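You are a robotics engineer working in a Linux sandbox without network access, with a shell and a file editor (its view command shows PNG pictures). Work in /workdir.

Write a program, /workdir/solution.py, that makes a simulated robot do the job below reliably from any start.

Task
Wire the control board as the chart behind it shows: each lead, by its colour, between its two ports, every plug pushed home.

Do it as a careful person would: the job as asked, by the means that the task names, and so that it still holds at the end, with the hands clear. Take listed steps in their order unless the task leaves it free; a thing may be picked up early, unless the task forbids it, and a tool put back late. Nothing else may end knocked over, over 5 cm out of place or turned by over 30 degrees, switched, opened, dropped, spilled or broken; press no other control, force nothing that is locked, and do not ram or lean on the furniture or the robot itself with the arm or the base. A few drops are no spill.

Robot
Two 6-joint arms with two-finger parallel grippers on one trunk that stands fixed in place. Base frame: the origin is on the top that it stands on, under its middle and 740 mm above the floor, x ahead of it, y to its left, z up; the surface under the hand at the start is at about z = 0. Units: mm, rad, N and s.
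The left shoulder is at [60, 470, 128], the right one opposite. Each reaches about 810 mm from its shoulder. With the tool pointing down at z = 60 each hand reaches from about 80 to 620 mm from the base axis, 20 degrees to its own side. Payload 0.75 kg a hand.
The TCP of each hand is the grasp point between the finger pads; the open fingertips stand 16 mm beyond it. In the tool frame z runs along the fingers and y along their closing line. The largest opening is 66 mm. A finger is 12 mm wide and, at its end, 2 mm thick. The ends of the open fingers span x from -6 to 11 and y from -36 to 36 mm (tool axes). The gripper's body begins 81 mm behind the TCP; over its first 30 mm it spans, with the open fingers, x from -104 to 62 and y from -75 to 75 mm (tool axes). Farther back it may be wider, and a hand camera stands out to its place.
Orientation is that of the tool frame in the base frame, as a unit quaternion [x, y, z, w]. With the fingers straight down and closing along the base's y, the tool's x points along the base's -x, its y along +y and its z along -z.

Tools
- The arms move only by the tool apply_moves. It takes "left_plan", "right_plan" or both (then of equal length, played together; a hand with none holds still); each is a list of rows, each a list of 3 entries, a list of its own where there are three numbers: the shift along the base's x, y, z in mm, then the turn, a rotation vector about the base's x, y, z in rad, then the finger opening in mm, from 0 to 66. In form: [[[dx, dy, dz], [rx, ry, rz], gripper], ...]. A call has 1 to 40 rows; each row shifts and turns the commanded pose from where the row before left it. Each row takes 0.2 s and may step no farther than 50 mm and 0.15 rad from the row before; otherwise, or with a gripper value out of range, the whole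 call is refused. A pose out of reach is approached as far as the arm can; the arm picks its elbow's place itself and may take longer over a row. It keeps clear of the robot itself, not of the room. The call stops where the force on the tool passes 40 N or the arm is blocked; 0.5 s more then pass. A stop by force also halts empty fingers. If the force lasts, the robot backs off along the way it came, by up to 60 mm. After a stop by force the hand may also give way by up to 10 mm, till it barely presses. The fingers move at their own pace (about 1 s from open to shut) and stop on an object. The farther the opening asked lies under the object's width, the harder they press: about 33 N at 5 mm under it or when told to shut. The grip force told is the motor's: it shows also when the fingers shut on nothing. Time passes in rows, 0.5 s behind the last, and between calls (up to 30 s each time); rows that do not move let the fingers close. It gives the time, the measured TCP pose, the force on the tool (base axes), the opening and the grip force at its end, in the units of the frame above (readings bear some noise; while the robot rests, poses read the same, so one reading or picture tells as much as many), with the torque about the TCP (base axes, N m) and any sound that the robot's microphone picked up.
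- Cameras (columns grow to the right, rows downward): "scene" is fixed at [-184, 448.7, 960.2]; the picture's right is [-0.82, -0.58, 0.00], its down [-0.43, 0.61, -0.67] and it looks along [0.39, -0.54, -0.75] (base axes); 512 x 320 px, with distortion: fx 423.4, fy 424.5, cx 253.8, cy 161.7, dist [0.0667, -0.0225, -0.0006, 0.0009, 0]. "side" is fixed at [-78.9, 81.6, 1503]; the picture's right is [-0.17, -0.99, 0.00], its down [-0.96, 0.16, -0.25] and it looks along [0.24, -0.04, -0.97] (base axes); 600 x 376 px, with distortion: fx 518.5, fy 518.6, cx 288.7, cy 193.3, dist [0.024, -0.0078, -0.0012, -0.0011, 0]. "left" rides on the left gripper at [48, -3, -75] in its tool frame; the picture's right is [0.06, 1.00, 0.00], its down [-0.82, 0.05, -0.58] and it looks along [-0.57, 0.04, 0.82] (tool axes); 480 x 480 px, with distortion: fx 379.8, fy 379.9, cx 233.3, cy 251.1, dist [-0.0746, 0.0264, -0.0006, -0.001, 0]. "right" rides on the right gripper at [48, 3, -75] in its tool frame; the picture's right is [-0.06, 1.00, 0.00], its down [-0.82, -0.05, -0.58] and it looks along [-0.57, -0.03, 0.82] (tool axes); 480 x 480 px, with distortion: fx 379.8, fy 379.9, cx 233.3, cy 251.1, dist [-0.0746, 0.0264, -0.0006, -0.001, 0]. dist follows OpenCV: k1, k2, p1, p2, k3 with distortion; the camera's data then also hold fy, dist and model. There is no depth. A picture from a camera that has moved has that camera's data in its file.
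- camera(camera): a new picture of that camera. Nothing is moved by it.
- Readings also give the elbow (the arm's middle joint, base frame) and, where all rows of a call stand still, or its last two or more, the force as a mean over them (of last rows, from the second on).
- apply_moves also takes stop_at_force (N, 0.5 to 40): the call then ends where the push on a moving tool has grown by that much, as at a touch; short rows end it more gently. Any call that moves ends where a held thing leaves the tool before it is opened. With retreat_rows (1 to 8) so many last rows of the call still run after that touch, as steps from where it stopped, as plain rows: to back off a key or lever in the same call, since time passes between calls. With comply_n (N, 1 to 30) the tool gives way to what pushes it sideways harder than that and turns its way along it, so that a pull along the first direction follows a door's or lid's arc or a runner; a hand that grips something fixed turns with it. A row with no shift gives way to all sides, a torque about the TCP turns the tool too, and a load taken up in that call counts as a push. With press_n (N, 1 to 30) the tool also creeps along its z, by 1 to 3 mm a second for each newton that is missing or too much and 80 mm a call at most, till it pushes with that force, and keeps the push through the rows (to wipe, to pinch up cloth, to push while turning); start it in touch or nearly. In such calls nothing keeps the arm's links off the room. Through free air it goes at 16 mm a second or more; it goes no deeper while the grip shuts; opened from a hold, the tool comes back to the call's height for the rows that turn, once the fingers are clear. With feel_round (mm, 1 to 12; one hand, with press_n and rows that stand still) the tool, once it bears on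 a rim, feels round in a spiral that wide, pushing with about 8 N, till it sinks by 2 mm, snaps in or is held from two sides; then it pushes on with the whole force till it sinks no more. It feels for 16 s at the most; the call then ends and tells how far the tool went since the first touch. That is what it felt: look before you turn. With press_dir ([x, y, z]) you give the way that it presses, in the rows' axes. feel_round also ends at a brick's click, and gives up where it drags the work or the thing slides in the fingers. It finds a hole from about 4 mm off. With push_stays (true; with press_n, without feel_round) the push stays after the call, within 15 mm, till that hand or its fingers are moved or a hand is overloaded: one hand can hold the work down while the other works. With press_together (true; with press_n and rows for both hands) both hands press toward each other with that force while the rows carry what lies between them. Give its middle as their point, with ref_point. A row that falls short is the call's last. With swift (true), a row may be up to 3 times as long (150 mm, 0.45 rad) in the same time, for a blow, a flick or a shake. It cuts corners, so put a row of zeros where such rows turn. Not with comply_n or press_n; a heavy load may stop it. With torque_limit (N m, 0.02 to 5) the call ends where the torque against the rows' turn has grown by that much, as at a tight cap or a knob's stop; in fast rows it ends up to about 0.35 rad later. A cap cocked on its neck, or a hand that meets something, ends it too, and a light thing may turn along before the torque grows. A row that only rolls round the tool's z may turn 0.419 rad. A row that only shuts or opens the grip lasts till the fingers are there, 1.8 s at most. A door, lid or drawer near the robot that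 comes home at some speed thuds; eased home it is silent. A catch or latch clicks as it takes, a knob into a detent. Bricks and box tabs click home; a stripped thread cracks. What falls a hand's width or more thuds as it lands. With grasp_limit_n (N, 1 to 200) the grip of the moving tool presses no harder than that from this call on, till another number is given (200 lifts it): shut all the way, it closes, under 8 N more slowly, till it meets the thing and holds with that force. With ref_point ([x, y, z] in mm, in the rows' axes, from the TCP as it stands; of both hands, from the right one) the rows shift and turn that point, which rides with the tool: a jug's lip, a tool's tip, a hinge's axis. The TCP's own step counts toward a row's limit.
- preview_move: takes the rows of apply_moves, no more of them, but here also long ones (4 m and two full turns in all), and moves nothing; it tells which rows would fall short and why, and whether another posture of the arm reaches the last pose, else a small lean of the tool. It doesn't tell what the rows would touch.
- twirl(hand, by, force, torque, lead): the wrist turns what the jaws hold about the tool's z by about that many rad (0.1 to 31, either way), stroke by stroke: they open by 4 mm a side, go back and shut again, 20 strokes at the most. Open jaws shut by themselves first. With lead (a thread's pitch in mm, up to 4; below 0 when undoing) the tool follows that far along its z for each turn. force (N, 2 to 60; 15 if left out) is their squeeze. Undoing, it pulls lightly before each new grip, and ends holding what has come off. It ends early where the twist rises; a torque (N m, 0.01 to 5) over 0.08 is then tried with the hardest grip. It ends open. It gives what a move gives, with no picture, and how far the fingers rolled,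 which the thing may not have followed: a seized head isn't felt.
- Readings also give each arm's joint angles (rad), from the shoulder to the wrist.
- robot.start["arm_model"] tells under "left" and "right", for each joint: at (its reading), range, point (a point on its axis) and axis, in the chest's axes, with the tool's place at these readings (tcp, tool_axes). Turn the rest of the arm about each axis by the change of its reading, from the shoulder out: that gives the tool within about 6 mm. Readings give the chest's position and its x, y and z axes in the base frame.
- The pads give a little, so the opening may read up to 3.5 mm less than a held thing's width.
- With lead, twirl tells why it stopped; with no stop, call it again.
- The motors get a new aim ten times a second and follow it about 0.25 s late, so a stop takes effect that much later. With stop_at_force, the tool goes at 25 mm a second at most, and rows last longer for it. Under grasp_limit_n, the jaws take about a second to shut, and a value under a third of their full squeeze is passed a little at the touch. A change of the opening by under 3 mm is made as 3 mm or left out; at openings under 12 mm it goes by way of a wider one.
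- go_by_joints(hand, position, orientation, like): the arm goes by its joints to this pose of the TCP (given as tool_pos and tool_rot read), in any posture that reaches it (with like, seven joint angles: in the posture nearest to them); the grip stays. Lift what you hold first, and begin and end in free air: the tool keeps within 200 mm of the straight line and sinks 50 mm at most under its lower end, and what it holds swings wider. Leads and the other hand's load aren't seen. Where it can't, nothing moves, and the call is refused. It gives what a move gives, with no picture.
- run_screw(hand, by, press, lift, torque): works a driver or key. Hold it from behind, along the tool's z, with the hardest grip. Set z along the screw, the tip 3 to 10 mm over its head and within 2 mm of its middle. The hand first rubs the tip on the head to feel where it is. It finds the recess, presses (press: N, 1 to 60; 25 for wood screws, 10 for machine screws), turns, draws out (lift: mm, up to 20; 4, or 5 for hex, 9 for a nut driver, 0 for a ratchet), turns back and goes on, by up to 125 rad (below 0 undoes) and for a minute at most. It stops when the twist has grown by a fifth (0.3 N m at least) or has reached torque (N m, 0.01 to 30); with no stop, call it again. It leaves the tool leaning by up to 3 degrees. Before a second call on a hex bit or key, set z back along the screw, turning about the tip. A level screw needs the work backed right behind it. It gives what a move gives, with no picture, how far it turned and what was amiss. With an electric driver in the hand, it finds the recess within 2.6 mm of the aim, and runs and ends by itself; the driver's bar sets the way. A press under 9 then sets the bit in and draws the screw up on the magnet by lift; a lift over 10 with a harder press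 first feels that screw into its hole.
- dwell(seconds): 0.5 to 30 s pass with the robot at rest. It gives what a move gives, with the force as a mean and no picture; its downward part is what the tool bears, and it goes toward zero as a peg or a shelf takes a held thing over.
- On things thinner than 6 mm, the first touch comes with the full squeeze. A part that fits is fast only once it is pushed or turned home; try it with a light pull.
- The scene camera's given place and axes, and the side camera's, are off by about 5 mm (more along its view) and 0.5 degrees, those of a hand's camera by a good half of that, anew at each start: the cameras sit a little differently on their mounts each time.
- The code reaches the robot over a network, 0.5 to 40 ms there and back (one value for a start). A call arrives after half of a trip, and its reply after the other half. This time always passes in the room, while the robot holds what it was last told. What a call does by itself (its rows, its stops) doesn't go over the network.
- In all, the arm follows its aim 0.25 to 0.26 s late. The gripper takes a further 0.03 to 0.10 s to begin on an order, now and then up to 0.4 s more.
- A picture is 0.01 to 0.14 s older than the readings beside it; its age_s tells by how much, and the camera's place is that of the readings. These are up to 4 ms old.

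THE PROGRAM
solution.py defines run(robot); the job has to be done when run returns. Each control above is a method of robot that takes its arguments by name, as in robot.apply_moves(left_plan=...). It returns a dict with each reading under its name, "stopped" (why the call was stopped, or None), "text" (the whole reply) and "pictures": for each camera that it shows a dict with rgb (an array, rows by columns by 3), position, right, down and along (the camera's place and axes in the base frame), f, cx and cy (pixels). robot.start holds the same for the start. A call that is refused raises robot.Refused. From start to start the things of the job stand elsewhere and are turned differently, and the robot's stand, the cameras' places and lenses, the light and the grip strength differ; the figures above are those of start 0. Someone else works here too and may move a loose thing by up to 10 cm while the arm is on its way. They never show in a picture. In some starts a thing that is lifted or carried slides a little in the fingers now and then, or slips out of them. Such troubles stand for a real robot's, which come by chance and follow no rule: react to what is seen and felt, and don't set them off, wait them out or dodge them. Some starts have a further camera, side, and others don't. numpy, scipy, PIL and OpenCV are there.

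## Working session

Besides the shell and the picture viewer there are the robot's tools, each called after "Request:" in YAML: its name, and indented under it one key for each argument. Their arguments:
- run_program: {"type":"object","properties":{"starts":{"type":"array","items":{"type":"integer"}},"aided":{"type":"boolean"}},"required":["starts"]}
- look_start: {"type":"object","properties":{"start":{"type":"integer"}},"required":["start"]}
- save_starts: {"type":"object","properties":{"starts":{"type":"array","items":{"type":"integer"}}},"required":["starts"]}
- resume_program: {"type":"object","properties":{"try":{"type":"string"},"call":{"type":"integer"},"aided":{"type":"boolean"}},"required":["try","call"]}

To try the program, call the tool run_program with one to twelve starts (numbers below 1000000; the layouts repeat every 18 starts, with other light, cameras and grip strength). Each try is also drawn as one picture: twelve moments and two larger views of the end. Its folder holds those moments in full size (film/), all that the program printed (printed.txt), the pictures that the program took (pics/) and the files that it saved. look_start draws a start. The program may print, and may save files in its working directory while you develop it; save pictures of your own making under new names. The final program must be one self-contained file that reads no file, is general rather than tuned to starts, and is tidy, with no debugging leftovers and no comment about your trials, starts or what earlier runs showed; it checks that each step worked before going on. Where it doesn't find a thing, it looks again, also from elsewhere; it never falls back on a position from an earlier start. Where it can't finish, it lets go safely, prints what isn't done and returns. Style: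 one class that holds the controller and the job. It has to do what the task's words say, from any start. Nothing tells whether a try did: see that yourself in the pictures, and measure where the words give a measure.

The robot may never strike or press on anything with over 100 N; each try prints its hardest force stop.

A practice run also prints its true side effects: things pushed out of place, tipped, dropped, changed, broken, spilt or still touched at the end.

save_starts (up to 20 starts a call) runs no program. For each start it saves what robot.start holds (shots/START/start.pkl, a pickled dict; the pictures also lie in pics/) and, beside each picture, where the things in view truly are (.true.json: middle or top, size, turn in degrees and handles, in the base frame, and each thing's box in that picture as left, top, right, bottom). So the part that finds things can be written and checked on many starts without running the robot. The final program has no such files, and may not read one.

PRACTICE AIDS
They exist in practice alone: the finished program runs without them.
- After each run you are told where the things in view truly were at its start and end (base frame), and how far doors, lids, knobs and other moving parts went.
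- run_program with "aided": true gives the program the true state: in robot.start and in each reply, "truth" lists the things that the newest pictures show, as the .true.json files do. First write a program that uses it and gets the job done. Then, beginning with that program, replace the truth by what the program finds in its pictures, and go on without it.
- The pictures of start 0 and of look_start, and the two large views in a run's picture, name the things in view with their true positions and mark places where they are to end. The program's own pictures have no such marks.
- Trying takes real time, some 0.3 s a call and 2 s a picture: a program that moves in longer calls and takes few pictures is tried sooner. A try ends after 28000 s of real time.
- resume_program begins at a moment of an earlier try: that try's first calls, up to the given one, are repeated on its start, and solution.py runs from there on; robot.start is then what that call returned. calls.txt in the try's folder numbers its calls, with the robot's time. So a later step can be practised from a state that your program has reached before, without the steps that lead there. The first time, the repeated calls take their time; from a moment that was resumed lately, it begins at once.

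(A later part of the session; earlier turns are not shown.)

```bash
cd /workdir && sed -n 481,960p solution.py
```

```text
# The fingers' lean and their place behind a plug's front, the height at which it is carried, how
# far off the other plug then trails, and how far a lead is lifted to shift it.
LEAN, ALONG, CARRY, TRAIL, LIFT = 15 * DEG, 18.0, 58.0, 270.0, 42.0
# What the planner charges for shifting a lead before wiring it.
DETOUR = 170.0


def rounded_box(back, front, width, height, bevel):
    """Points on a box with rounded edges."""
    k = np.arange(400) + 0.5
    x = 1 - k / 200
    ways = np.c_[x, np.sqrt(1 - x * x) * np.cos(k * 2.39996), np.sqrt(1 - x * x) * np.sin(k * 2.39996)]
    return np.sign(ways) * (np.array([front - back, width, height]) / 2 - bevel) + bevel * ways + [(front + back) / 2, 0, 0]


def turned(*profile):
    """Points on a turned part, from places along it and the radii there."""
    return np.array([(x, r * np.cos(a), r * np.sin(a)) for x, r in profile for a in np.arange(0, 360, 7.5) * DEG])


def plug_parts(kind):
    """The body, the boot and the nose."""
    (_, width, height), nose = SHAPES[kind]["body"], SHAPES[kind]["nose"]
    boot = turned((-BODY - BOOT, 2.6), (-BODY, 4.3))
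    if kind == "round":
        return (turned((-BODY, 5.2), (1.7 - BODY, 6.25), (-1.1, 6.25), (0, 5.15)), boot,
                turned((-2, 2.75), (nose[0] - 1.5, 2.75), (nose[0] - 0.5, 2.2), (nose[0], 1.4)))
    return rounded_box(-BODY, 0, width, height, 1.85), boot, rounded_box(-2, *nose, 0.3)


PARTS = {kind: plug_parts(kind) for kind in SHAPES}


def likeness(tone, colour):
    """0 on wood and on other colours, 1 on a lead of this colour; tone is the log picture less the wood's."""
    hue, wanted = tone[..., [0, 2]] - tone[..., 1:2], np.array(LEADS[colour][1], np.float32)
    size = np.linalg.norm(wanted)
    along = hue @ wanted / size
    aside = np.abs(hue @ np.array([-wanted[1], wanted[0]])) / size
    like = np.clip(along / size * 1.5 - 0.15, 0, 1) * np.clip(2 - aside / (0.03 + 0.2 * np.abs(along)), 0, 1)
    if colour == "white":
        return like * np.clip((tone[..., 1] + 0.75) * 4, 0, 1) * np.clip((0.75 - along) * 6, 0, 1)
    return like * np.clip((tone.max(-1) + 1.9) * 3, 0, 1)


def shade(view, colour):
    """A picture of how much each pixel has of a lead's colour, be it lit, shaded or glossy."""
    if colour not in view:
        tone = view["tone"]
        red, blue = tone[..., 0] - tone[..., 1], tone[..., 2] - tone[..., 1]
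        lit = np.clip((tone.max(-1) + 1.6) * 3, 0, 1)
        if colour == "white":
            like = np.clip((blue - red) * 3.5, -0.3, 1.3) * np.clip((tone[..., 1] + 1.4) * 3, 0, 1)
        elif colour == "green":
            like = np.clip((-red - 0.08) * 3, 0, 1) * np.clip((0.3 - blue) * 7, 0, 1) * lit
        elif colour == "red":
            like = np.clip((red + 0.6 * np.minimum(blue, 0) - 0.1) * 1.7, 0, 1) * lit
        elif colour == "orange":
            like = np.clip((red - 0.15) * 5, 0, 1)
        else:
            like = 0
        view[colour] = (like if colour == "white" else np.maximum(like, likeness(tone, colour))).astype(np.float32)
    return view[colour]


def outline(view, T, kind, pitch=4.0):
    """Points on a plug's outline in the picture: place on the plug, pixel, outward direction and part.

    The parts are 0 the body, 1 the boot, 2 the nose and 3 the body's edge before the nose.
    """
    hulls, rows = [], []
    for points in PARTS[kind]:
        pixels = project(view, apply(T, points)).astype(np.float32)
        order = cv2.convexHull(pixels, returnPoints=False)[:, 0]
        hulls.append((points[order], pixels[order]))

    def inside(part, pixel):
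        return cv2.pointPolygonTest(hulls[part][1], (float(pixel[0]), float(pixel[1])), True) > -2

    from_behind = inverse(T)[0, 3] < 0
    for part, (points, pixels) in enumerate(hulls[:2] if view.get("plugged") else hulls):
        points, closed = np.vstack([points, points[:1]]), np.vstack([pixels, pixels[:1]])
        steps = np.diff(closed, axis=0)
        run = np.r_[0, np.cumsum(np.linalg.norm(steps, axis=1))]
        for at in np.arange(0.01, run[-1], pitch):
            k = np.searchsorted(run, at) - 1
            share = (at - run[k]) / (run[k + 1] - run[k])
            point, pixel = points[k] + share * (points[k + 1] - points[k]), closed[k] + share * steps[k]
            at_nose = part == 0 and inside(2, pixel)
            if inside(1 if part == 0 else 0, pixel) or (at_nose and not from_behind):
                continue
            if part == 1 and point[0] < PARTS[kind][1][:, 0].min() + 1:
                continue
            outward = np.array([steps[k, 1], -steps[k, 0]]) / (run[k + 1] - run[k])
            rows.append(np.r_[point, pixel, outward * np.sign(outward @ (pixel - pixels.mean(0))), 3 if at_nose else part])
    return np.array(rows).reshape(-1, 8)


def by_contrast(rows, colour):
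    """The points of an outline that show by their contrast alone, not by the lead's colour."""
    return (rows[:, 7] == 2) | ((rows[:, 7] == 3) & (colour == "white"))


def find_outline(view, T, colour, reach):
    """Looks across a plug's outline for the end of its colour; rows as fit() takes them, and the part."""
    rows = outline(view, T, LEADS[colour][0])
    if len(rows) == 0:
        return rows
    points, outward, plain = rows[:, :3], rows[:, 5:7], by_contrast(rows, colour)
    pixels = project(view, apply(T, points))
    ticks = np.arange(-reach - 4, reach + 4.1, 0.5)
    line = pixels[:, None] + outward[:, None] * ticks[None, :, None]
    like, root = sample(shade(view, colour), line), sample(view["root"], line)
    free = sample(view["free"], line) > 0.99
    slope = np.linalg.norm(root[:, 6:-2] - root[:, 2:-6], axis=-1)
    fall = np.where(plain[:, None], np.minimum(slope * 0.6, 0.7), like[:, :-8] - like[:, 8:]) * (free[:, :-8] & free[:, 8:])
    best = (fall * slope)[:, 4:-4].argmax(1) + 4
    each = np.arange(len(rows))
    around = best[:, None] + np.arange(-3, 4)
    weight = slope[each[:, None], around]
    weight = np.maximum(weight - 0.6 * weight.max(1, keepdims=True), 0) + 1e-6
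    place = np.sum(weight * ticks[around + 4], 1) / weight.sum(1)
    good = (fall[each, best] > 0.35) & (np.abs(place) < reach)
    sigma = (0.5 + reach / 4) * np.where(rows[:, 7] == 2, 2.0, 1.0)
    return np.c_[points, pixels + outward * place[:, None], outward, sigma, rows[:, 7]][good]


def search_plug(view, T, colour, turns, shifts):
    """Tries turns about the body's middle and shifts of a plug's pose T; gives the best pose and its score."""
    like, best = shade(view, colour), (-1.0, T)
    for turn in turns:
        swung = pose(shift=MIDDLE) @ pose(turn) @ pose(shift=-MIDDLE)
        rows = outline(view, T @ swung, LEADS[colour][0], 5.0)
        if len(rows) == 0:
            continue
        pixels = project(view, apply(T, apply(swung, rows[:, :3]) + shifts[:, None]))
        inner, outer = pixels - 2.5 * rows[:, 5:7], pixels + 2.5 * rows[:, 5:7]
        contrast = np.linalg.norm(sample(view["root"], inner) - sample(view["root"], outer), axis=-1)
        fall = np.where(by_contrast(rows, colour), np.minimum(contrast * 0.3, 0.5), sample(like, inner) - sample(like, outer))
        free = np.minimum(sample(view["free"], inner), sample(view["free"], outer)) > 0.99
        score = np.sum(np.clip(fall, -0.3, 0.8) * free, 1) / (free.sum(1) + 0.15 * len(rows))
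        if score.max() > best[0]:
            best = (score.max(), T @ pose(shift=shifts[score.argmax()]) @ swung)
    return best[::-1]


def map_pixels(points):
    return np.stack([points[..., 1] - MAP_Y[0], points[..., 0] - MAP_X[0]], -1)


def read_map(image, points):
    return sample(image, map_pixels(np.atleast_2d(points)))


def around(point, radius):
    """The cells of the map near a point."""
    return np.hypot(MAP_X[:, None] - point[0], MAP_Y - point[1]) < radius


def room_from(cells):
    """How far each cell of the map is from the nearest of these."""
    return cv2.distanceTransform((~cells).astype(np.uint8), cv2.DIST_L2, 5)


def widened(cells, by):
    return room_from(cells) <= by


def grid(*axes):
    return np.stack(np.meshgrid(*axes, indexing="ij"), -1).reshape(-1, len(axes)).astype(float)


def spot_plugs(like, kind):
    """Plugs lying on the map of a lead's colour, best first."""
    (length, width, height), nose = SHAPES[kind]["body"], SHAPES[kind]["nose"][0]
    half, middle = width / 2, np.linspace(3 - length, -3, 6)
    patches = ((1.0, grid(middle, (2 - half, 0, half - 2))),
               (0.35, grid(-length - np.array([4, 8, 12, 16]), (0,))),
               (-0.6, grid(middle, (-half - 5, half + 5))),
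               (-0.25, grid(-length - np.array([5, 9]), (-half - 1, half + 1))),
               (-0.2, grid(np.array([3, 6]), (-half, half))),
               (-0.35, grid(nose + np.array([4, 8]), (-2, 0, 2))))
    points = np.vstack([patch for _, patch in patches]) + [length / 2, 0]
    weights = np.concatenate([np.full(len(patch), weight / len(patch)) for weight, patch in patches])
    tried = (points[None] + grid(np.arange(-9, 10, 1.5), np.arange(-3, 3.1, 1.5))[:, None]) @ [1, 1j]
    yaws = np.arange(0, 360, 6) * DEG
    tried = (tried[None] * np.exp(1j * yaws)[:, None, None]).reshape(-1, len(points))
    yaws = np.repeat(yaws, len(tried) // len(yaws))
    thick = cv2.GaussianBlur(like, (0, 0), 4.0)
    found = []
    for _ in range(14):
        i, j = np.unravel_index(thick.argmax(), thick.shape)
        if thick[i, j] < 0.5:
            break
        cv2.circle(thick, (int(j), int(i)), 14, 0, -1)
        score = sample(like, np.stack([tried.imag + j, tried.real + i], -1)) @ weights
        first = score.argmax()
        for best in (first, np.argmax(score * (np.cos(yaws - yaws[first]) < 0))):
            if score[best] > 0.5:
                front = tried[best, 0] - np.exp(1j * yaws[best]) * ((points[0] - [length / 2, 0]) @ [1, 1j])
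                T = flat(MAP_X[i] + front.real, MAP_Y[j] + front.imag, height / 2, yaws[best])
                cable = sum(read_map(like, C[:3, 3])[0] for C in follow_cable(like, T, 64)[3:])
                found.append((score[best] + 0.03 * cable, T))
    plugs = []
    for score, T in sorted(found, key=lambda each: -each[0]):
        if score > 0.85 and all(np.linalg.norm(body_middle(T) - body_middle(other)) > 13 for other in plugs):
            plugs.append(T)
    return plugs


def body_middle(T):
    return apply(T, MIDDLE)


def follow_cable(like, plug, length=CABLE - 8):
    """Poses along the cable behind a lying plug, one to each STEP, all heading toward the plug."""
    point, way, lost, poses = apply(plug, (-BODY, 0, 0)), heading(plug), 0, []
    turns = np.linspace(-0.5, 0.5, 11)
    while len(poses) < length / STEP and lost < 9:
        back = -np.c_[np.cos(way + turns), np.sin(way + turns), 0 * turns]
        ahead = sample(like, map_pixels(point + back[:, None] * np.array([3, 5, 8, 12, 17])[:, None]))
        best = np.argmax(ahead.mean(1) - 0.2 * np.abs(turns))
        point, way = point + STEP * back[best], way + turns[best]
        lost = 0 if read_map(like, point)[0] > 0.3 else lost + 1
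        poses.append(flat(*point[:2], THICK / 2, way))
    return poses[:len(poses) - lost]


def bent(plug, bend, length):
    """Where the cable behind a plug is after so much length, if it lies in an even arc; heading away from the plug."""
    angle = bend * length / CABLE
    chord = length * np.sinc(angle / 2 / np.pi)
    end = apply(plug, (-BODY - chord * np.cos(angle / 2), -chord * np.sin(angle / 2), 0))
    return flat(*end[:2], THICK / 2, heading(plug) + np.pi + angle)


def places_round(plug, length, fixed):
    """Where the cable may be laid that is held so far behind a plug, each place with a cost; a plug that isn't fixed may be towed."""
    for bend, twist in (grid(np.arange(-140, 141, 10), [0]) if fixed else grid(np.arange(-120, 121, 20), (0, 35, -35))) * DEG:
        slack = length * (0.1 if twist else 0.03) + 8 * fixed
        yield 15 * abs(twist) + 8 * abs(bend), bent(plug, bend, length - slack) @ flat(0, 0, 0, twist)
    for way, tow in grid(np.arange(-45, 46, 9) * DEG, [] if fixed else (70, 140)):
        yield 10, plug @ flat(0, 0, 0, np.pi + way) @ pose(shift=(BODY + length + tow, 0, 0))


def glide(start, place, turn):
    """Level poses from start to a place, turning by so much on the way."""
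    return [flat(*(start[:3, 3] + (place - start[:3, 3]) * share), heading(start) + turn * share)
            for share in (0.25, 0.5, 0.75, 1)]


def apart(A, B):
    return np.linalg.norm(A[:2, 3] - B[:2, 3])


def bearing(start, end):
    return np.arctan2(end[1] - start[1], end[0] - start[0])


def fit_plug(view, T, colour, prior, guess):
    """Refines a plug's pose in the camera's frame from a guess, T being the expected pose.

    Also gives the share of its body's outline that was found.
    """
    z = fit(view, T, prior, lambda T, reach: find_outline(view, T, colour, reach), (5, 3, 2), offset(inverse(T) @ guess),
            0.5 if LEADS[colour][0] == "round" else 0.2)[0]
    T = T @ nudge(z)
    expected, found = outline(view, T, LEADS[colour][0]), find_outline(view, T, colour, 1.5)
    if len(found) == 0:
        return T, 0.0
    ends = expected[:, None, 3:5] + expected[:, None, 5:7] * np.array([-2.0, 2.0])[:, None]
    visible = np.sum((expected[:, 7] % 3 == 0) & (sample(view["free"], ends).min(1) > 0.99))
    return T, np.sum(found[:, 8] % 3 == 0) / max(visible, 12)


def about_pads(doubt):
    """A covariance about the middle of the finger pads, carried over to the plug's frame."""
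    lever = np.eye(6)
    lever[2, 4], lever[1, 5] = -12, 12
    return lever @ doubt @ lever.T


def grip_on(size, along, lean=LEAN, tilt=0.0):
    """The hand's pose in the frame of a lying thing of this width and height, the fingertips just off the bench."""
    lowest = 0.7 - size[1] / 2 + abs(np.sin(tilt)) * (size[0] / 2 + 5)
    return pose((tilt, 0, 0), (-along, 0, lowest)) @ downward(lean) @ pose(shift=-FINGER[2])


def girth(colour):
    return SHAPES[LEADS[colour][0]]["body"][1:]


def lying(plug, colour):
    """A plug's pose if it lay flat on the bench."""
    return flat(*plug[:2, 3], girth(colour)[1] / 2, heading(plug))


def nose_length(colour):
    return SHAPES[LEADS[colour][0]]["nose"][0]


def usual_grip(colour):
    return grip_on(girth(colour), ALONG)


def sits_well(held):
    """Whether a plug that sits so in the fingers can be brought home without their meeting the module."""
    hand = inverse(held)
    heel, tip, root = apply(hand, FINGER[2:])
    foremost = tip[0] + max(root[0] - tip[0], 0) * (TOP - PORT_Z - tip[2]) / (root[2] - tip[2])
    return foremost < 2 and tip[0] > 9 - BODY and heel[2] + tip[2] < -1 and -5 * DEG < np.arcsin(hand[0, 2]) < 40 * DEG


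def finger_room(room, hand, width):
    """The least room at and between the fingertips of a hand that is open round a thing of this width."""
    return read_map(room, apply(hand, grid((1, 6, 11), (-width / 2 - 4, 0, width / 2 + 4), [16]))).min()


def slewed(plug, angle):
    """A lying plug's pose after fingers that come askew by an angle have turned it straight."""
    return plug @ flat(5 - ALONG, 0, 0, angle) @ pose(shift=(ALONG - 5, 0, 0))


def trail(points, tail, loops):
    """Where a lead's far plug is dragged to as the other is carried through the points, and a cost
    for a cable that still runs under a wired loop then, or is hooked round one on the way."""
    under, hooked = True, False
    for point in np.concatenate([np.linspace(a, b, 8) for a, b in zip(points, points[1:])]):
        tail = point + (tail - point) * TRAIL / np.linalg.norm((tail - point)[:2])
        covered = read_map(loops, np.linspace(point, tail, 25)) > 0.5
        under = under and covered.any()
        hooked = hooked or (under and covered[1])
    return tail, 60 * under + 300 * hooked


def hanging(socket, toward, kept):
    """How the loose plug of a half-wired lead comes to lie if it is brought to a point; the cable
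    straightens, and keeps only a share of the swing to the side."""
    root = socket @ flat(-BODY - BOOT, 0, 0, np.pi)
    swing = np.clip(kept * wrap(bearing(root[:3, 3], toward) - heading(root)), -1.6, 1.6)
    front = apply(root, (259 - 39 * swing ** 2) * np.array([np.cos(swing), np.sin(swing), 0]))
    return flat(*front[:2], 6.5, heading(root) + 1.55 * swing)


# ---------------------------------------------------------------------------- controller and job

class Wiring:
    """Drives the arms, keeps the calibration and the map of the bench, and does the job."""

    SLOT = {"left": slice(4, 16), "right": slice(16, 28)}

    def __init__(self, robot):
        self.robot = robot
        self.reply = robot.start
        chest = pose(np.array(self.reply["chest axes"], float).T, self.reply["chest position"])
        self.arm, self.q, self.aim, self.slack, self.mount, self.grip = {}, {}, {}, {}, {}, {}
        for hand in HANDS:
            model = self.reply["arm_model"][hand]
            real = np.linalg.norm(model["axis"], axis=1) > 0.5
            axes = np.array(model["axis"], float)[real] @ chest[:3, :3].T
            u, _, v = np.linalg.svd(np.array(model["tool_axes"], float).T)
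            self.arm[hand] = {"axis": axes / np.linalg.norm(axes, axis=1)[:, None], "real": real,
                              "point": apply(chest, np.array(model["point"])[real]),
                              "at": np.array(model["at"])[real], "range": np.array(model["range"])[real],
                              "tool": chest @ pose(u @ v, model["tcp"])}
            self.q[hand] = self.joints(hand)
            self.aim[hand] = self.q[hand].copy()
            self.slack[hand] = np.zeros(6)
            self.grip[hand] = OPEN
            self.mount[hand] = inverse(self.read_pose(hand)) @ camera_pose(self.reply["pictures"][hand])
        self.given_mount = dict(self.mount)
        self.resting = {hand: flat(*(self.arm[hand]["point"][0][:2] * [1, 0.85] + [270, 0]), 240, 0) @ downward()
                        for hand in HANDS}
        self.busy = HANDS[0]
        # The board's place, height and yaw; for each arm its joints' errors and its hand's offset.
        self.state = np.zeros(28)
        arm_doubt = np.r_[np.array([0.8, 0.8, 0.8, 2, 2, 3.5]) * DEG, 4, 4, 4, 0.4 * DEG, 0.4 * DEG, 0.4 * DEG]
        self.doubt = np.diag(np.r_[40, 40, 0.4, 8 * DEG, arm_doubt, arm_doubt] ** 2)
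        self.drift = {hand: np.eye(4) for hand in HANDS}
        self.located = False
        self.tone = np.zeros((len(MAP_X), len(MAP_Y), 3), np.float32)
        self.slant = np.full(self.tone.shape[:2], np.inf)
        self.bench = np.zeros(self.tone.shape[:2], bool)
        self.stale = self.bench.copy()
        # Each lead's ports by the chart, the colour that is in a port, and the ports that were pushed home.
        self.chart, self.plugged, self.latched = {}, {}, set()
        # For each lead: its cells of the map, its loose plugs, and the steps that were tried on it.
        self.likes, self.loose, self.tried = {}, {}, {colour: [] for colour in LEADS}
        # How often a plug was heard to snap home, and whether one was heard to pop out and is still to be found.
        self.snaps, self.popped = 0, False

    # ------------------------------------------------------------------------ where the hands are

    def read_pose(self, hand):
        return pose(Rotation.from_quat(self.reply[hand + "_tool_rot"]).as_matrix(), self.reply[hand + "_tool_pos"])

    def joints(self, hand):
        return np.array(self.reply[hand + "_joint angles"], float)[self.arm[hand]["real"]]

    def board(self, state=None):
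        return flat(*(self.state if state is None else state)[:4])

    def modelled(self, hand, q, state=None):
        """The pose of the fingers at joint readings q, by the calibration."""
        errors = (self.state if state is None else state)[self.SLOT[hand]]
        return forward(self.arm[hand], q + errors[:6])[0] @ nudge(errors[6:])

    def hand_pose(self, hand):
        return self.modelled(hand, self.q[hand]) @ self.drift[hand]

    def joints_for(self, hand, target, near):
        """The joint readings at which the fingers are at target, or None."""
        errors = self.state[self.SLOT[hand]]
        q = solve(self.arm[hand], target @ inverse(nudge(errors[6:]) @ self.drift[hand]), near + errors[:6])
        return None if q is None else q - errors[:6]

    # ------------------------------------------------------------------------ moving

    def send(self, hand, aims):
        """Plays commanded joint angles, one row each or more where the step is long."""
        arm, steps, self.busy = self.arm[hand], [self.aim[hand]], hand
        for aim in aims:
            jump = gap(forward(arm, steps[-1])[0], forward(arm, aim)[0])
            count = int(max(np.linalg.norm(jump[:3]) / 45, np.linalg.norm(jump[3:]) / 0.135))
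            steps += list(np.linspace(steps[-1], aim, count + 2)[1:])
        for first in range(0, len(steps) - 1, 40):
            poses = [forward(arm, aim)[0] for aim in steps[first:first + 41]]
            rows = [[step[:3].tolist(), step[3:].tolist(), float(self.grip[hand])] for step in map(gap, poses, poses[1:])]
            self.aim[hand] = steps[first + len(rows)]
            try:
                self.reply = self.robot.apply_moves(**{hand + "_plan": rows})
            except self.robot.Refused:
                self.aim[hand] = steps[first]
                return False
            self.q = {each: self.joints(each) for each in HANDS}
            self.snaps += "snap" in str(self.reply.get("heard"))
            self.popped |= "pop" in str(self.reply.get("heard"))
            if self.reply["stopped"] or "out of reach" in self.reply["text"]:
                self.aim[hand], self.slack[hand] = self.q[hand].copy(), np.zeros(6)
                return False
        return True

    def stiction(self, hand, q):
        reach = np.linalg.norm(forward(self.arm[hand], q)[0][:2, 3] - self.arm[hand]["point"][0][:2])
        return STICTION + STICTION_BY_REACH * reach / 1000

    def follow(self, hand, path, rest=0):
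        """Leads the joints through the readings in path, aiming ahead by what friction takes."""
        start = previous = self.q[hand]
        aim, slack, aims = self.aim[hand], self.slack[hand], []
        for q in path:
            step, band = q - previous, self.stiction(hand, q)
            leaning = np.where(np.abs(step) > 0.03 * DEG, np.sign(step) * band, np.clip(slack, -band, band))
            aim, slack, previous = aim + step + leaning - slack, leaning, q
            aims.append(aim)
        if not self.send(hand, aims + aims[-1:] * rest):
            return False
        moved = (self.q[hand] - start) * np.sign(slack) > 0.15 * DEG
        self.slack[hand] = np.where(moved, slack, np.clip(slack + previous - self.q[hand], -band, band))
        return True

    def strain(self, hand, q):
        """Above 0 where a posture comes too near the trunk, the shoulder, a wall beside the bench or a joint's end."""
        arm, side = self.arm[hand], 1 if hand == "left" else -1
        links = chain(arm, q)
        elbow, tool = apply(links[2], arm["point"][2]), links[-1] @ arm["tool"]
        room = max(side * arm["point"][0][1] + 20, side * self.state[1] + BOARD_END + SIDE_ROOM if self.located else 0)
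        out = tool[:2, 3] - arm["point"][0][:2]
        camera_outside = (1 + tool[:2, 0] @ out / np.linalg.norm(out)) / 2
        nearest = np.interp(tool[2, 3], *SHOULDER_ROOM) - 45 * camera_outside ** 2
        return max((max(side * elbow[1], side * tool[1, 3]) - room) / 300, (nearest - np.linalg.norm(out)) / 300,
                   q[0] - 1.29, -0.9 - q[0], 0.55 - q[2], q[2] - 2.95, 0.45 - q[4], q[4] - 2.12, abs(q[5]) - 2.95)

    def route(self, hand, targets, start, q, pace=28.0, leeway=0.02):
        """Joint readings along straight lines from start through the targets, or None."""
        path, allowed = [], max(self.strain(hand, q) + 0.02, leeway)
        for target in targets:
            miss = gap(start, target)
            count = max(1, int(np.ceil(max(np.linalg.norm(miss[:3]) / pace, np.linalg.norm(miss[3:]) / 0.1))))
            for share in np.arange(1, count + 1) / count:
```

```bash
cd /workdir && sed -n 961,1400p solution.py
```

```text
                between = pose(pose(miss[3:] * share)[:3, :3] @ start[:3, :3], start[:3, 3] + miss[:3] * share)
                q = self.joints_for(hand, between, q)
                if q is None or self.strain(hand, q) > allowed:
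                    return None
                path.append(q)
            start = target
        return path

    def go(self, hand, *targets, pace=28.0, rest=0, leeway=0.11):
        path = self.route(hand, targets, self.hand_pose(hand), self.q[hand], pace, leeway)
        return path is not None and self.follow(hand, path, rest)

    def rise(self, hand, height):
        """Lifts the hand straight up to a height, unless it is there."""
        start = self.hand_pose(hand)
        return start[2, 3] > height - 5 or self.go(hand, raised(start, height - start[2, 3]), leeway=0.4)

    def set_grip(self, hand, opening):
        self.grip[hand] = opening
        self.send(hand, [self.aim[hand]])
        return self.reply[hand + "_gripper_width"]

    def holds(self, hand):
        return self.grip[hand] == 0 and self.reply[hand + "_gripper_width"] > 1.5

    # ------------------------------------------------------------------------ looking

    def snap(self, hand):
        view = dict(self.robot.camera(camera=hand)["pictures"][hand], hand=hand)
        smooth = cv2.GaussianBlur(view["rgb"].astype(np.float32), (0, 0), 0.7)
        view.update(root=np.sqrt(smooth), log=np.log(smooth + 12), tone=np.log(smooth + 4), q=self.q[hand].copy(),
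                    opening=self.reply[hand + "_gripper_width"], eye=self.hand_pose(hand) @ self.mount[hand],
                    hidden=[3 * port for port in self.plugged])
        view["free"] = free_of_fingers(view, self.mount[hand], view["opening"])
        pixels, shown, slant = overhead(view, MAP_X[::5], MAP_Y[::5], 0.0)
        shown &= self.bench[::5, ::5]
        wood = sample(view["tone"], pixels)[shown][np.argsort(slant[shown])[:600]]
        view["tone"] -= np.median(wood, 0) if len(wood) > 50 else np.log(np.float32(WOOD))
        return view

    def register(self, view, coarse=False, least=4):
        """Finds the board in a picture, and by it the hand's true pose; the calibration learns from that."""
        hand, q = view["hand"], view["q"]
        # The board's pose in the hand's frame, about a pivot at the fingers, and its doubt.
        expected = inverse(self.modelled(hand, q)) @ self.board()
        pivot = inverse(expected) @ pose(expected[:3, :3], (0, 0, 20))

        def seen_from(state):
            return inverse(self.modelled(hand, q, state)) @ self.board(state) @ pivot

        base = seen_from(self.state)
        slope = np.zeros((6, len(self.state)))
        for k in np.r_[0:4, self.SLOT[hand]]:
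            slope[:, k] = offset(inverse(base) @ seen_from(self.state + 1e-4 * np.eye(len(self.state))[k])) / 1e-4
        prior = slope @ self.doubt @ slope.T + spread(0.6, 0.8, 0.5, 0.25, 0.2, 0.25)
        T = inverse(self.mount[hand]) @ base

        def measure(T, each):
            T = T @ inverse(pivot)
            rows = find_edges(view, T, BOARD_EDGES, each, 1.5 + each / 3) if each >= 2 else find_marks(view, T, each)
            if len(rows):
                rows[:, :3] = apply(inverse(pivot), rows[:, :3])
            return rows

        z = np.zeros(6)
        if coarse:
            score, found = match_board(view, T @ inverse(pivot), 30)
            if score < 0.45:
                return 0
            z = fit(view, T, prior, measure, (14, 9, 6, 4), offset(inverse(T) @ found @ pivot))[0]
        z, left, residual = fit(view, T, prior, measure, (0.8, 0.4, 0.3), z)
        good = int(np.sum(np.abs(residual) < 2.5))
        if good < least or good < 0.7 * len(residual):
            return 0
        gain = self.doubt @ slope.T @ np.linalg.inv(prior)
        self.state = self.state + gain @ z
        self.doubt = self.doubt - gain @ (prior - left) @ gain.T
        true = self.board() @ pivot @ inverse(base @ nudge(z))
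        self.drift[hand] = inverse(self.modelled(hand, q)) @ true
        view["eye"] = true @ self.mount[hand]
        return good

    # ------------------------------------------------------------------------ travelling

    def reaches(self, hand, target):
        """Joint readings for a pose, if the arm can take it without strain."""
        shoulder, side = self.arm[hand]["point"][0], 1 if hand == "left" else -1
        wrist = apply(target, (0, 0, -200))
        waist = np.arctan2(wrist[1] - shoulder[1], wrist[0] - shoulder[0])
        if np.hypot(*wrist[:2]) < 170 or np.hypot(*apply(target, (-104, 0, -95))[:2]) < 75:
            return None
        q = self.joints_for(hand, target, np.array([-side * waist, 0.2, 1.5, 0.0, 1.3,
                                                    -side * wrap(waist - heading(target) + np.pi)]))
        return q if q is not None and self.strain(hand, q) < 0 else None

    def swing(self, hand, target):
        """Joint readings evenly between the arm's posture and that for target, if the hand stays up on the way."""
        start, end = self.q[hand], self.reaches(hand, target)
        if end is None:
            return None
        path = list(np.linspace(start, end, 2 + int(np.max(np.abs(end - start) / [0.04, 0.04, 0.05, 0.08, 0.06, 0.08])))[1:])
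        floor = min(self.hand_pose(hand)[2, 3], target[2, 3], 90) - 3
        return path if all(self.modelled(hand, q)[2, 3] > floor for q in path) else None

    def travel(self, hand, target, height=110.0, rest=1):
        """Goes to a pose by way of a safe height, after the other hand has made room."""
        other = HANDS[hand == "left"]
        if target is not self.resting[hand] and not self.park(other):
            return False
        start = self.hand_pose(hand)
        rise, above = (raised(end, max(height - end[2, 3], 0)) for end in (start, target))
        middle = flat(*(self.arm[hand]["point"][0][:2] * [1, 0.55] + [270, 0]), max(height, 160), 0) @ downward()
        for stations in ([rise, above], [rise, pose(middle[:3, :3], (rise[:3, 3] + above[:3, 3]) / 2), above],
                         [rise, middle, above], [raised(start, 30), middle, raised(target, 30)]):
            path = self.route(hand, stations + [target], start, self.q[hand])
            if path is not None:
                return self.follow(hand, path, rest)
        for station in (self.resting[hand], target if self.reaches(hand, above) is None else above):
            path = self.swing(hand, station) if self.rise(hand, 90) else None
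            if path is None or not self.follow(hand, path):
                return False
        return self.go(hand, target, rest=rest)

    def park(self, hand):
        def parked():
            return np.linalg.norm(gap(self.hand_pose(hand), self.resting[hand])[:3]) < 60

        if not parked():
            self.travel(hand, self.resting[hand], rest=0)
        return parked()

    # ------------------------------------------------------------------------ finding the board

    def viewpoint(self, hand, point, distance, yaw, lean, row=110):
        """The hand's pose from which a point shows in the middle of the given row of its picture."""
        sight = np.array([0, (row - 250) / 380, 1])
        ahead = apply(self.mount[hand], distance * sight / np.linalg.norm(sight))
        return flat(*point, yaw) @ downward(lean) @ pose(shift=-ahead)

    def nearer_hand(self, point):
        return min(HANDS, key=lambda hand: np.linalg.norm(self.arm[hand]["point"][0][:2] - point[:2]))

    def learn_mount(self, hand, views):
        mount = find_mount(views, self.given_mount[hand])
        if mount is not None:
            self.mount[hand] = mount
            for view in views:
                view["free"] = free_of_fingers(view, mount, view["opening"])
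                view["eye"] = self.modelled(hand, view["q"]) @ mount
        return mount is not None

    def find_board(self):
        """Looks from one place after the other till the board's ports and labels are made out."""
        for x, y in ((330, -150), (330, 150), (230, -200), (230, 200), (430, -300), (430, 300)):
            hand, views = self.nearer_hand(np.array([x, y])), []
            for aside, yaw in ((-40, 12), (40, -12), (0, 0)):
                if self.travel(hand, flat(x + aside / 2, y + aside, 230, yaw * DEG) @ downward(), rest=2):
                    views.append(self.snap(hand))
            if len(views) < 3 or not self.learn_mount(hand, views):
                continue
            for view in views[::-1]:
                for place in spot_board(view):
                    self.state[:4] = place
                    if self.register(view, coarse=True, least=12):
                        self.located = True
                        return hand
        return None

    def calibrate(self, hand):
        """Learns an arm's errors from pictures of the board taken in different postures."""
        side = 1 if hand == "left" else -1
        shoulder = apply(inverse(self.board()), self.arm[hand]["point"][0])[1]
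        middle = side * np.clip(side * shoulder - 280, 60, 250)
        good = 0
        for stage in (((0, 270, 0, -5), (40, 230, 25, 10), (-40, 230, -25, 5)),
                      ((30, 170, -30, 15), (-30, 170, 30, 0), (0, 135, 0, 12), (0, 260, -15 * side, 25))):
            views = []
            for aside, distance, yaw, lean in stage:
                point = apply(self.board(), (0, middle + side * aside, PORT_Z))
                target = self.viewpoint(hand, point, distance, self.state[3] + yaw * DEG, lean * DEG, 230)
                if self.reaches(hand, target) is not None and self.travel(hand, target, rest=2):
                    views.append(self.snap(hand))
            if not good and (not views or not self.learn_mount(hand, views)):
                return False
            good += sum(bool(self.register(view, coarse=True, least=8)) for view in views)
            if not good:
                return False
        return good >= 3

    def face(self, point):
        """Takes a picture of a point behind the board, with whichever hand gets there."""
        first = self.nearer_hand(point)
        for (yaw, lean), hand in itertools.product(((15, 40), (30, 35), (42, 30)), (first, HANDS[first == "left"])):
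            target = self.viewpoint(hand, point, 380, self.state[3] + yaw * (-DEG if hand == "left" else DEG), lean * DEG, 150)
            if self.reaches(hand, target) is not None and self.travel(hand, target, rest=2):
                return self.snap(hand)
        return None

    def read_chart(self):
        """Looks at the chart from one place after the other, till it has shown two fitting ports for each lead."""
        sheet, lines = self.board() @ pose((0, CHART_LEAN, 0), (CHART_FOOT, 0, 0)), {}
        for aside in np.array([120, -120, 0, 200, -200, -60, 60]) * (1 if self.busy == "left" else -1):
            view = self.face(apply(sheet, (0, aside, 225)))
            lines.update(read_lines(view, sheet) if view else {})
            chart = {colour: [port for port in sorted(lines) if lines[port] == colour and PORTS[port][1] == kind]
                     for colour, (kind, _) in LEADS.items()}
            if all(len(ports) == 2 for ports in chart.values()):
                self.chart = chart
                return True
        return False

    # ------------------------------------------------------------------------ the map of the bench

    def chart_bench(self, view, steepest=0.95):
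        """Enters a picture into the map wherever it is newer, or looks down more steeply."""
        pixels, shown, slant = overhead(view, MAP_X, MAP_Y, 6.0)
        tone = sample(view["tone"], pixels)
        coarse = np.uint8(np.clip(tone[::4, ::4] * (shown & self.bench)[::4, ::4, None] * 80 + 128.5, 0, 255))
        tone -= (cv2.resize(cv2.medianBlur(coarse, 15), shown.shape[::-1]) - np.float32(128)) / 80
        better = shown & (slant < steepest) & (slant < self.slant)
        self.tone[better], self.slant[better] = tone[better], slant[better]

    def forget(self):
        """Lets new pictures replace what the map holds."""
        self.slant[np.isfinite(self.slant)] = 9.0

    def overlook(self, point, distance=330.0):
        """Takes a picture of the bench round a point, with whichever hand gets there."""
        first = self.nearer_hand(point)
        for lean, row in ((-18, 150), (-8, 150), (0, 190), (10, 220)):
            for hand in (first, HANDS[first == "left"]):
                for yaw in np.array([0, 45, 90, 135, -45, -90, 170]) * (-DEG if hand == "left" else DEG):
                    target = self.viewpoint(hand, (*point[:2], 0), distance, yaw, lean * DEG, row)
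                    if self.reaches(hand, target) is not None:
                        self.grip[hand] = OPEN
                        if self.travel(hand, target, rest=2):
                            view = self.snap(hand)
                            self.chart_bench(view)
                            return view
        return None

    def survey(self, wanted):
        """Takes new pictures till they cover the wanted cells of the map, and those that are stale."""
        self.forget()
        self.tone[self.stale] = 0
        cells, wanted = CELLS[::5, ::5], ((wanted | self.stale) & self.bench)[::5, ::5]
        self.stale[:] = False
        point = self.hand_pose(self.busy)[:3, 3]
        for _ in range(16):
            unseen = cv2.GaussianBlur((wanted & (self.slant[::5, ::5] > 1)).astype(np.float32), (0, 0), 10)
            if unseen.max() < 0.1:
                break
            worth = unseen * wanted / (1 + np.linalg.norm(cells - point, axis=-1) / 2000)
            point = cells[np.unravel_index(worth.argmax(), worth.shape)]
            self.overlook(point)
            wanted = wanted & (np.linalg.norm(cells - point, axis=-1) > 45)

    def lay_out_bench(self):
        """Marks the cells of the map that lie before the board and clear of the robot."""
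        self.bench = (apply(inverse(self.board()), CELLS)[..., 0] < -LIP - 2) & (CELLS[..., 0] > 20) & ~around((0, 0), 60)
        for hand in HANDS:
            self.bench &= ~around(self.arm[hand]["point"][0], 105)

    def strip(self, depth, reach):
        """The cells up to so far before the board, and so far to either side of its middle."""
        x, y, _ = np.moveaxis(apply(inverse(self.board()), CELLS), -1, 0)
        return (x > -depth) & (np.abs(y) < reach)

    # ------------------------------------------------------------------------ seeing a plug from close by

    def see_lying(self, view, colour, plug, doubt):
        """A lying plug's pose from a close picture, less any roll, or None; doubt is how far it may be from where it was."""
        height, steps, fits = girth(colour)[1], np.linspace(-1, 1, 11), []
        turns = grid([0], [0], steps[1::2] * 2 * doubt * DEG)
        shifts = grid(np.linspace(-2, 2, 21) * doubt, steps * doubt * 0.6, [0])
        for roll in (0, 90, 45, -45):
            R = pose((roll * DEG, 0, 0))
            expected = inverse(view["eye"]) @ raised(plug, 1.5 * bool(roll)) @ R
            guess, _ = search_plug(view, expected, colour, turns @ R[:3, :3], shifts @ R[:3, :3])
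            found, share = fit_plug(view, guess, colour, spread(3, 3, 4, 8, 6, 4), guess)
            fits.append((share - 0.25 * bool(roll), roll, view["eye"] @ found @ inverse(R)))
            if share > 0.75:
                break
        share, roll, seen = max(fits, key=lambda each: each[0])
        middle, eye = body_middle(seen), view["eye"][:3, 3]
        if not roll and abs(middle[2] - height / 2) < 2.5 and abs(seen[2, 0]) < 0.08:
            middle = eye + (middle - eye) * (eye[2] - height / 2) / (eye[2] - middle[2])
            level = inverse(view["eye"]) @ flat(*middle, heading(seen)) @ pose(shift=-MIDDLE)
            seen = view["eye"] @ fit_plug(view, level, colour, spread(3, 3, 0.3, 0.3, 0.3, 4), level)[0]
        return seen if share > 0.45 else None

    def see_held(self, view, colour, held):
        """The held plug's pose in the hand's frame, or None where the picture doesn't show it there."""
        mount = self.mount[view["hand"]]
        expected = inverse(mount) @ held
        guess, _ = search_plug(view, expected, colour, grid([0], np.arange(-16, 17, 2) * DEG, [0]),
                               grid([-1, 0, 1], [0], [-0.5, 0, 0.5]))
        seen, share = fit_plug(view, expected, colour, about_pads(spread(1, 0.3, 0.4, 0.7, 5, 0.7)), guess)
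        if share < 0.75:
            guess, _ = search_plug(view, expected, colour, grid([0], np.arange(-36, 37, 4) * DEG, [0]),
                                   grid(np.arange(-10, 10.1, 0.8), [0], np.arange(-7, 4.1, 1.2)))
            slipped, more = fit_plug(view, guess, colour, spread(3, 0.3, 2, 0.7, 5, 0.7), guess)
            slip = offset(inverse(expected) @ slipped)
            if more > share + 0.1 + 0.02 * np.linalg.norm(slip[:3]) + 0.01 * abs(slip[4]) / DEG:
                seen, share = slipped, more
        return mount @ seen if share > 0.4 else None

    def see_plugged(self, hand, port):
        """How far the plug in a port stands out from being home, or None where there is no such plug."""
        colour, best = self.plugged[port], (0.25, None)
        for aside in (0, 20, -20):
            self.grip[hand] = 30
            target = raised(self.socket(port) @ flat(0, 0, 0, aside * DEG) @ usual_grip(colour), 45)
            if not self.travel(hand, target, height=0):
                continue
            view = dict(self.snap(hand), plugged=True)
            if not self.register(view) and not self.register(view, coarse=True):
                continue
            expected = inverse(view["eye"]) @ self.socket(port)
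            guess, _ = search_plug(view, expected, colour, np.zeros((1, 3)), grid(np.arange(-11, 2, 0.7), *[(-1, 0, 1)] * 2))
            seen, share = fit_plug(view, expected, colour, spread(6, 0.5, 0.3, 1, 1.5, 1.5), guess)
            if share < 0.3:
                guess, _ = search_plug(view, expected, colour, grid([0], (-8, 0, 8), (-12, -6, 0, 6, 12)) * DEG,
                                       grid(np.arange(-9, 0), np.arange(-4, 4.1), [0]))
                skewed, more = fit_plug(view, guess, colour, spread(2, 1, 1, 6, 3, 3), guess)
                if more > 0.6:
                    seen, share = skewed, more
            if share > best[0]:
                best = (share, -(inverse(expected) @ seen)[0, 3])
            if share > 0.45:
                break
        return best[1]

    # ------------------------------------------------------------------------ taking and putting down

    def hover(self, hand, target):
        """Enters a picture from a little above a grip into the map."""
        self.grip[hand] = 40
        if not self.travel(hand, raised(target, 50), rest=2):
            return None
        view = self.snap(hand)
        self.forget()
        self.chart_bench(view, 1.2)
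        return view

    def settle(self, hand, target, tries):
        """Goes to a pose nearby and corrects what friction leaves; False if the hand comes down on something."""
        for _ in range(tries):
            moved = self.go(hand, target, pace=10, rest=1)
            miss = gap(target, self.hand_pose(hand))[:3]
            if not moved or (miss[2] > 3.2 and self.reply[hand + "_force"][2] > 8):
                return False
            if np.linalg.norm(miss) < 0.8:
                break
        return True

    def let_go(self, hand):
        """Takes the load off the fingers, opens them and rises."""
        if self.grip[hand] == 0:
            self.follow(hand, [self.q[hand]])
            self.set_grip(hand, 26)
        self.rise(hand, 80)

    def close_on(self, hand, width):
        """Shuts the fingers, and once more if they stop on a plug's edges; says whether they hold it across this width."""
        opening = self.set_grip(hand, 0)
        if width - 0.5 < opening < width + 6:
            self.set_grip(hand, opening + 4)
            opening = self.set_grip(hand, 0)
        return width - 2.7 < opening < width + 1

    def rolled(self, hand, colour):
        """Whether the shut fingers have a square plug by its narrow faces or by its edges."""
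        (width, height), opening = girth(colour), self.reply[hand + "_gripper_width"]
        return width > height and (abs(opening - height + 1.1) < 1.3 or width + 1 < opening < width + 6)

    def tip_over(self, hand, colour, plug):
        """Lifts a plug that is held by its narrow faces, rolls it where the arm has room to, and lets it slide off flat."""
        grip, start = usual_grip(colour), raised(plug, 40)
        other, taken = self.other_end(colour, plug)
        tether = np.inf if taken is None else max(apart(plug, other) + 1, TRAIL)
        roll = 55 * DEG * (-1) ** sum(kind == "rolled" for kind, _ in self.tried[colour])
        places = grid(np.arange(-120, 121, 40), np.arange(-120, 121, 40), np.arange(-90, 91, 30), (1, -1))
        for x, y, yaw, way in sorted(places, key=lambda each: np.hypot(*each[:2]) + abs(each[2]) + 100 * (each[3] < 0)):
            place = pose(shift=(x, y, 0)) @ start @ flat(0, 0, 0, yaw * DEG)
            end = place @ pose((way * roll, 0, 0)) @ grip
            path = [start @ grip, place @ grip, end, end @ pose(shift=(0, 0, -45))]
            ahead, _, up = apply(inverse(self.board()) @ end, grid((-104, 62), (-75, 75), (-81, -200))).T
            if (np.all((ahead < -45) | (up > TOP + 12)) and self.may_lie(place) and apart(place, other) < tether
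                    and self.reaches(hand, end) is not None and self.feasible(hand, path)):
                if self.go(hand, *path[:3], pace=15):
                    self.set_grip(hand, 56)
                    self.go(hand, path[3], raised(path[1], 50))
                return

    def pick(self, hand, colour, plug, slew):
        """Takes a lying plug by its sides and lifts it; gives its pose in the hand's frame, or None."""
        width = girth(colour)[0]
        self.grip[hand] = width + 9 + 15 * abs(slew)
        for over, tries in ((18, 1), (7, 1), (0, 3)):
            level, pitch = slewed(lying(plug, colour), slew), np.clip(np.arcsin(plug[2, 0]), -18 * DEG, 12 * DEG)
            grip = grip_on(girth(colour), ALONG, LEAN + pitch)
            if abs(pitch) < 6 * DEG or self.reaches(hand, level @ grip) is None:
                grip = usual_grip(colour)
            if not self.settle(hand, raised(level @ grip, over), tries):
                return None
            if over != 7:
                seen = self.see_lying(self.snap(hand), colour, plug, 2.5)
                plug = plug if seen is None else seen
        shift = offset(grip @ inverse(self.hand_pose(hand)) @ slewed(plug, slew)) * [1, 0, 1, 0, 1, 0]
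        if not self.close_on(hand, width):
            if self.rolled(hand, colour):
                self.tried[colour].append(("rolled", level))
                self.stale |= self.extent(colour)
                self.tip_over(hand, colour, level)
                self.stale |= around(self.hand_pose(hand)[:3, 3], 80)
            return None
        self.go(hand, raised(self.hand_pose(hand), 30), rest=1)
        return self.see_held(self.snap(hand), colour, inverse(grip) @ nudge(shift))

    def put_back(self, hand, stations):
        """Carries what the hand still holds back along the stations, and lets go of it at the first."""
        if self.holds(hand):
            nearest = np.argmin([np.linalg.norm(gap(self.hand_pose(hand), station)[:3]) for station in stations])
            self.go(hand, *stations[nearest::-1])
        self.let_go(hand)

    def lay_down(self, hand, stations, start, lowest):
        """Carries what the hand holds through the stations and lowers it; back to the start if it is caught on the way."""
        if not self.go(hand, *stations, pace=18):
            self.put_back(hand, [start, *stations])
            return
        for over in (15, lowest):
            self.settle(hand, raised(stations[-1], over - LIFT), 1)

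    # ------------------------------------------------------------------------ plugging in

    def socket(self, port, out=0.0, up=0.0):
        """The pose of a plug that is home in a port, or so far before and above that."""
        return self.board() @ pose(shift=(-out, PORTS[port][0], PORT_Z + up))
```

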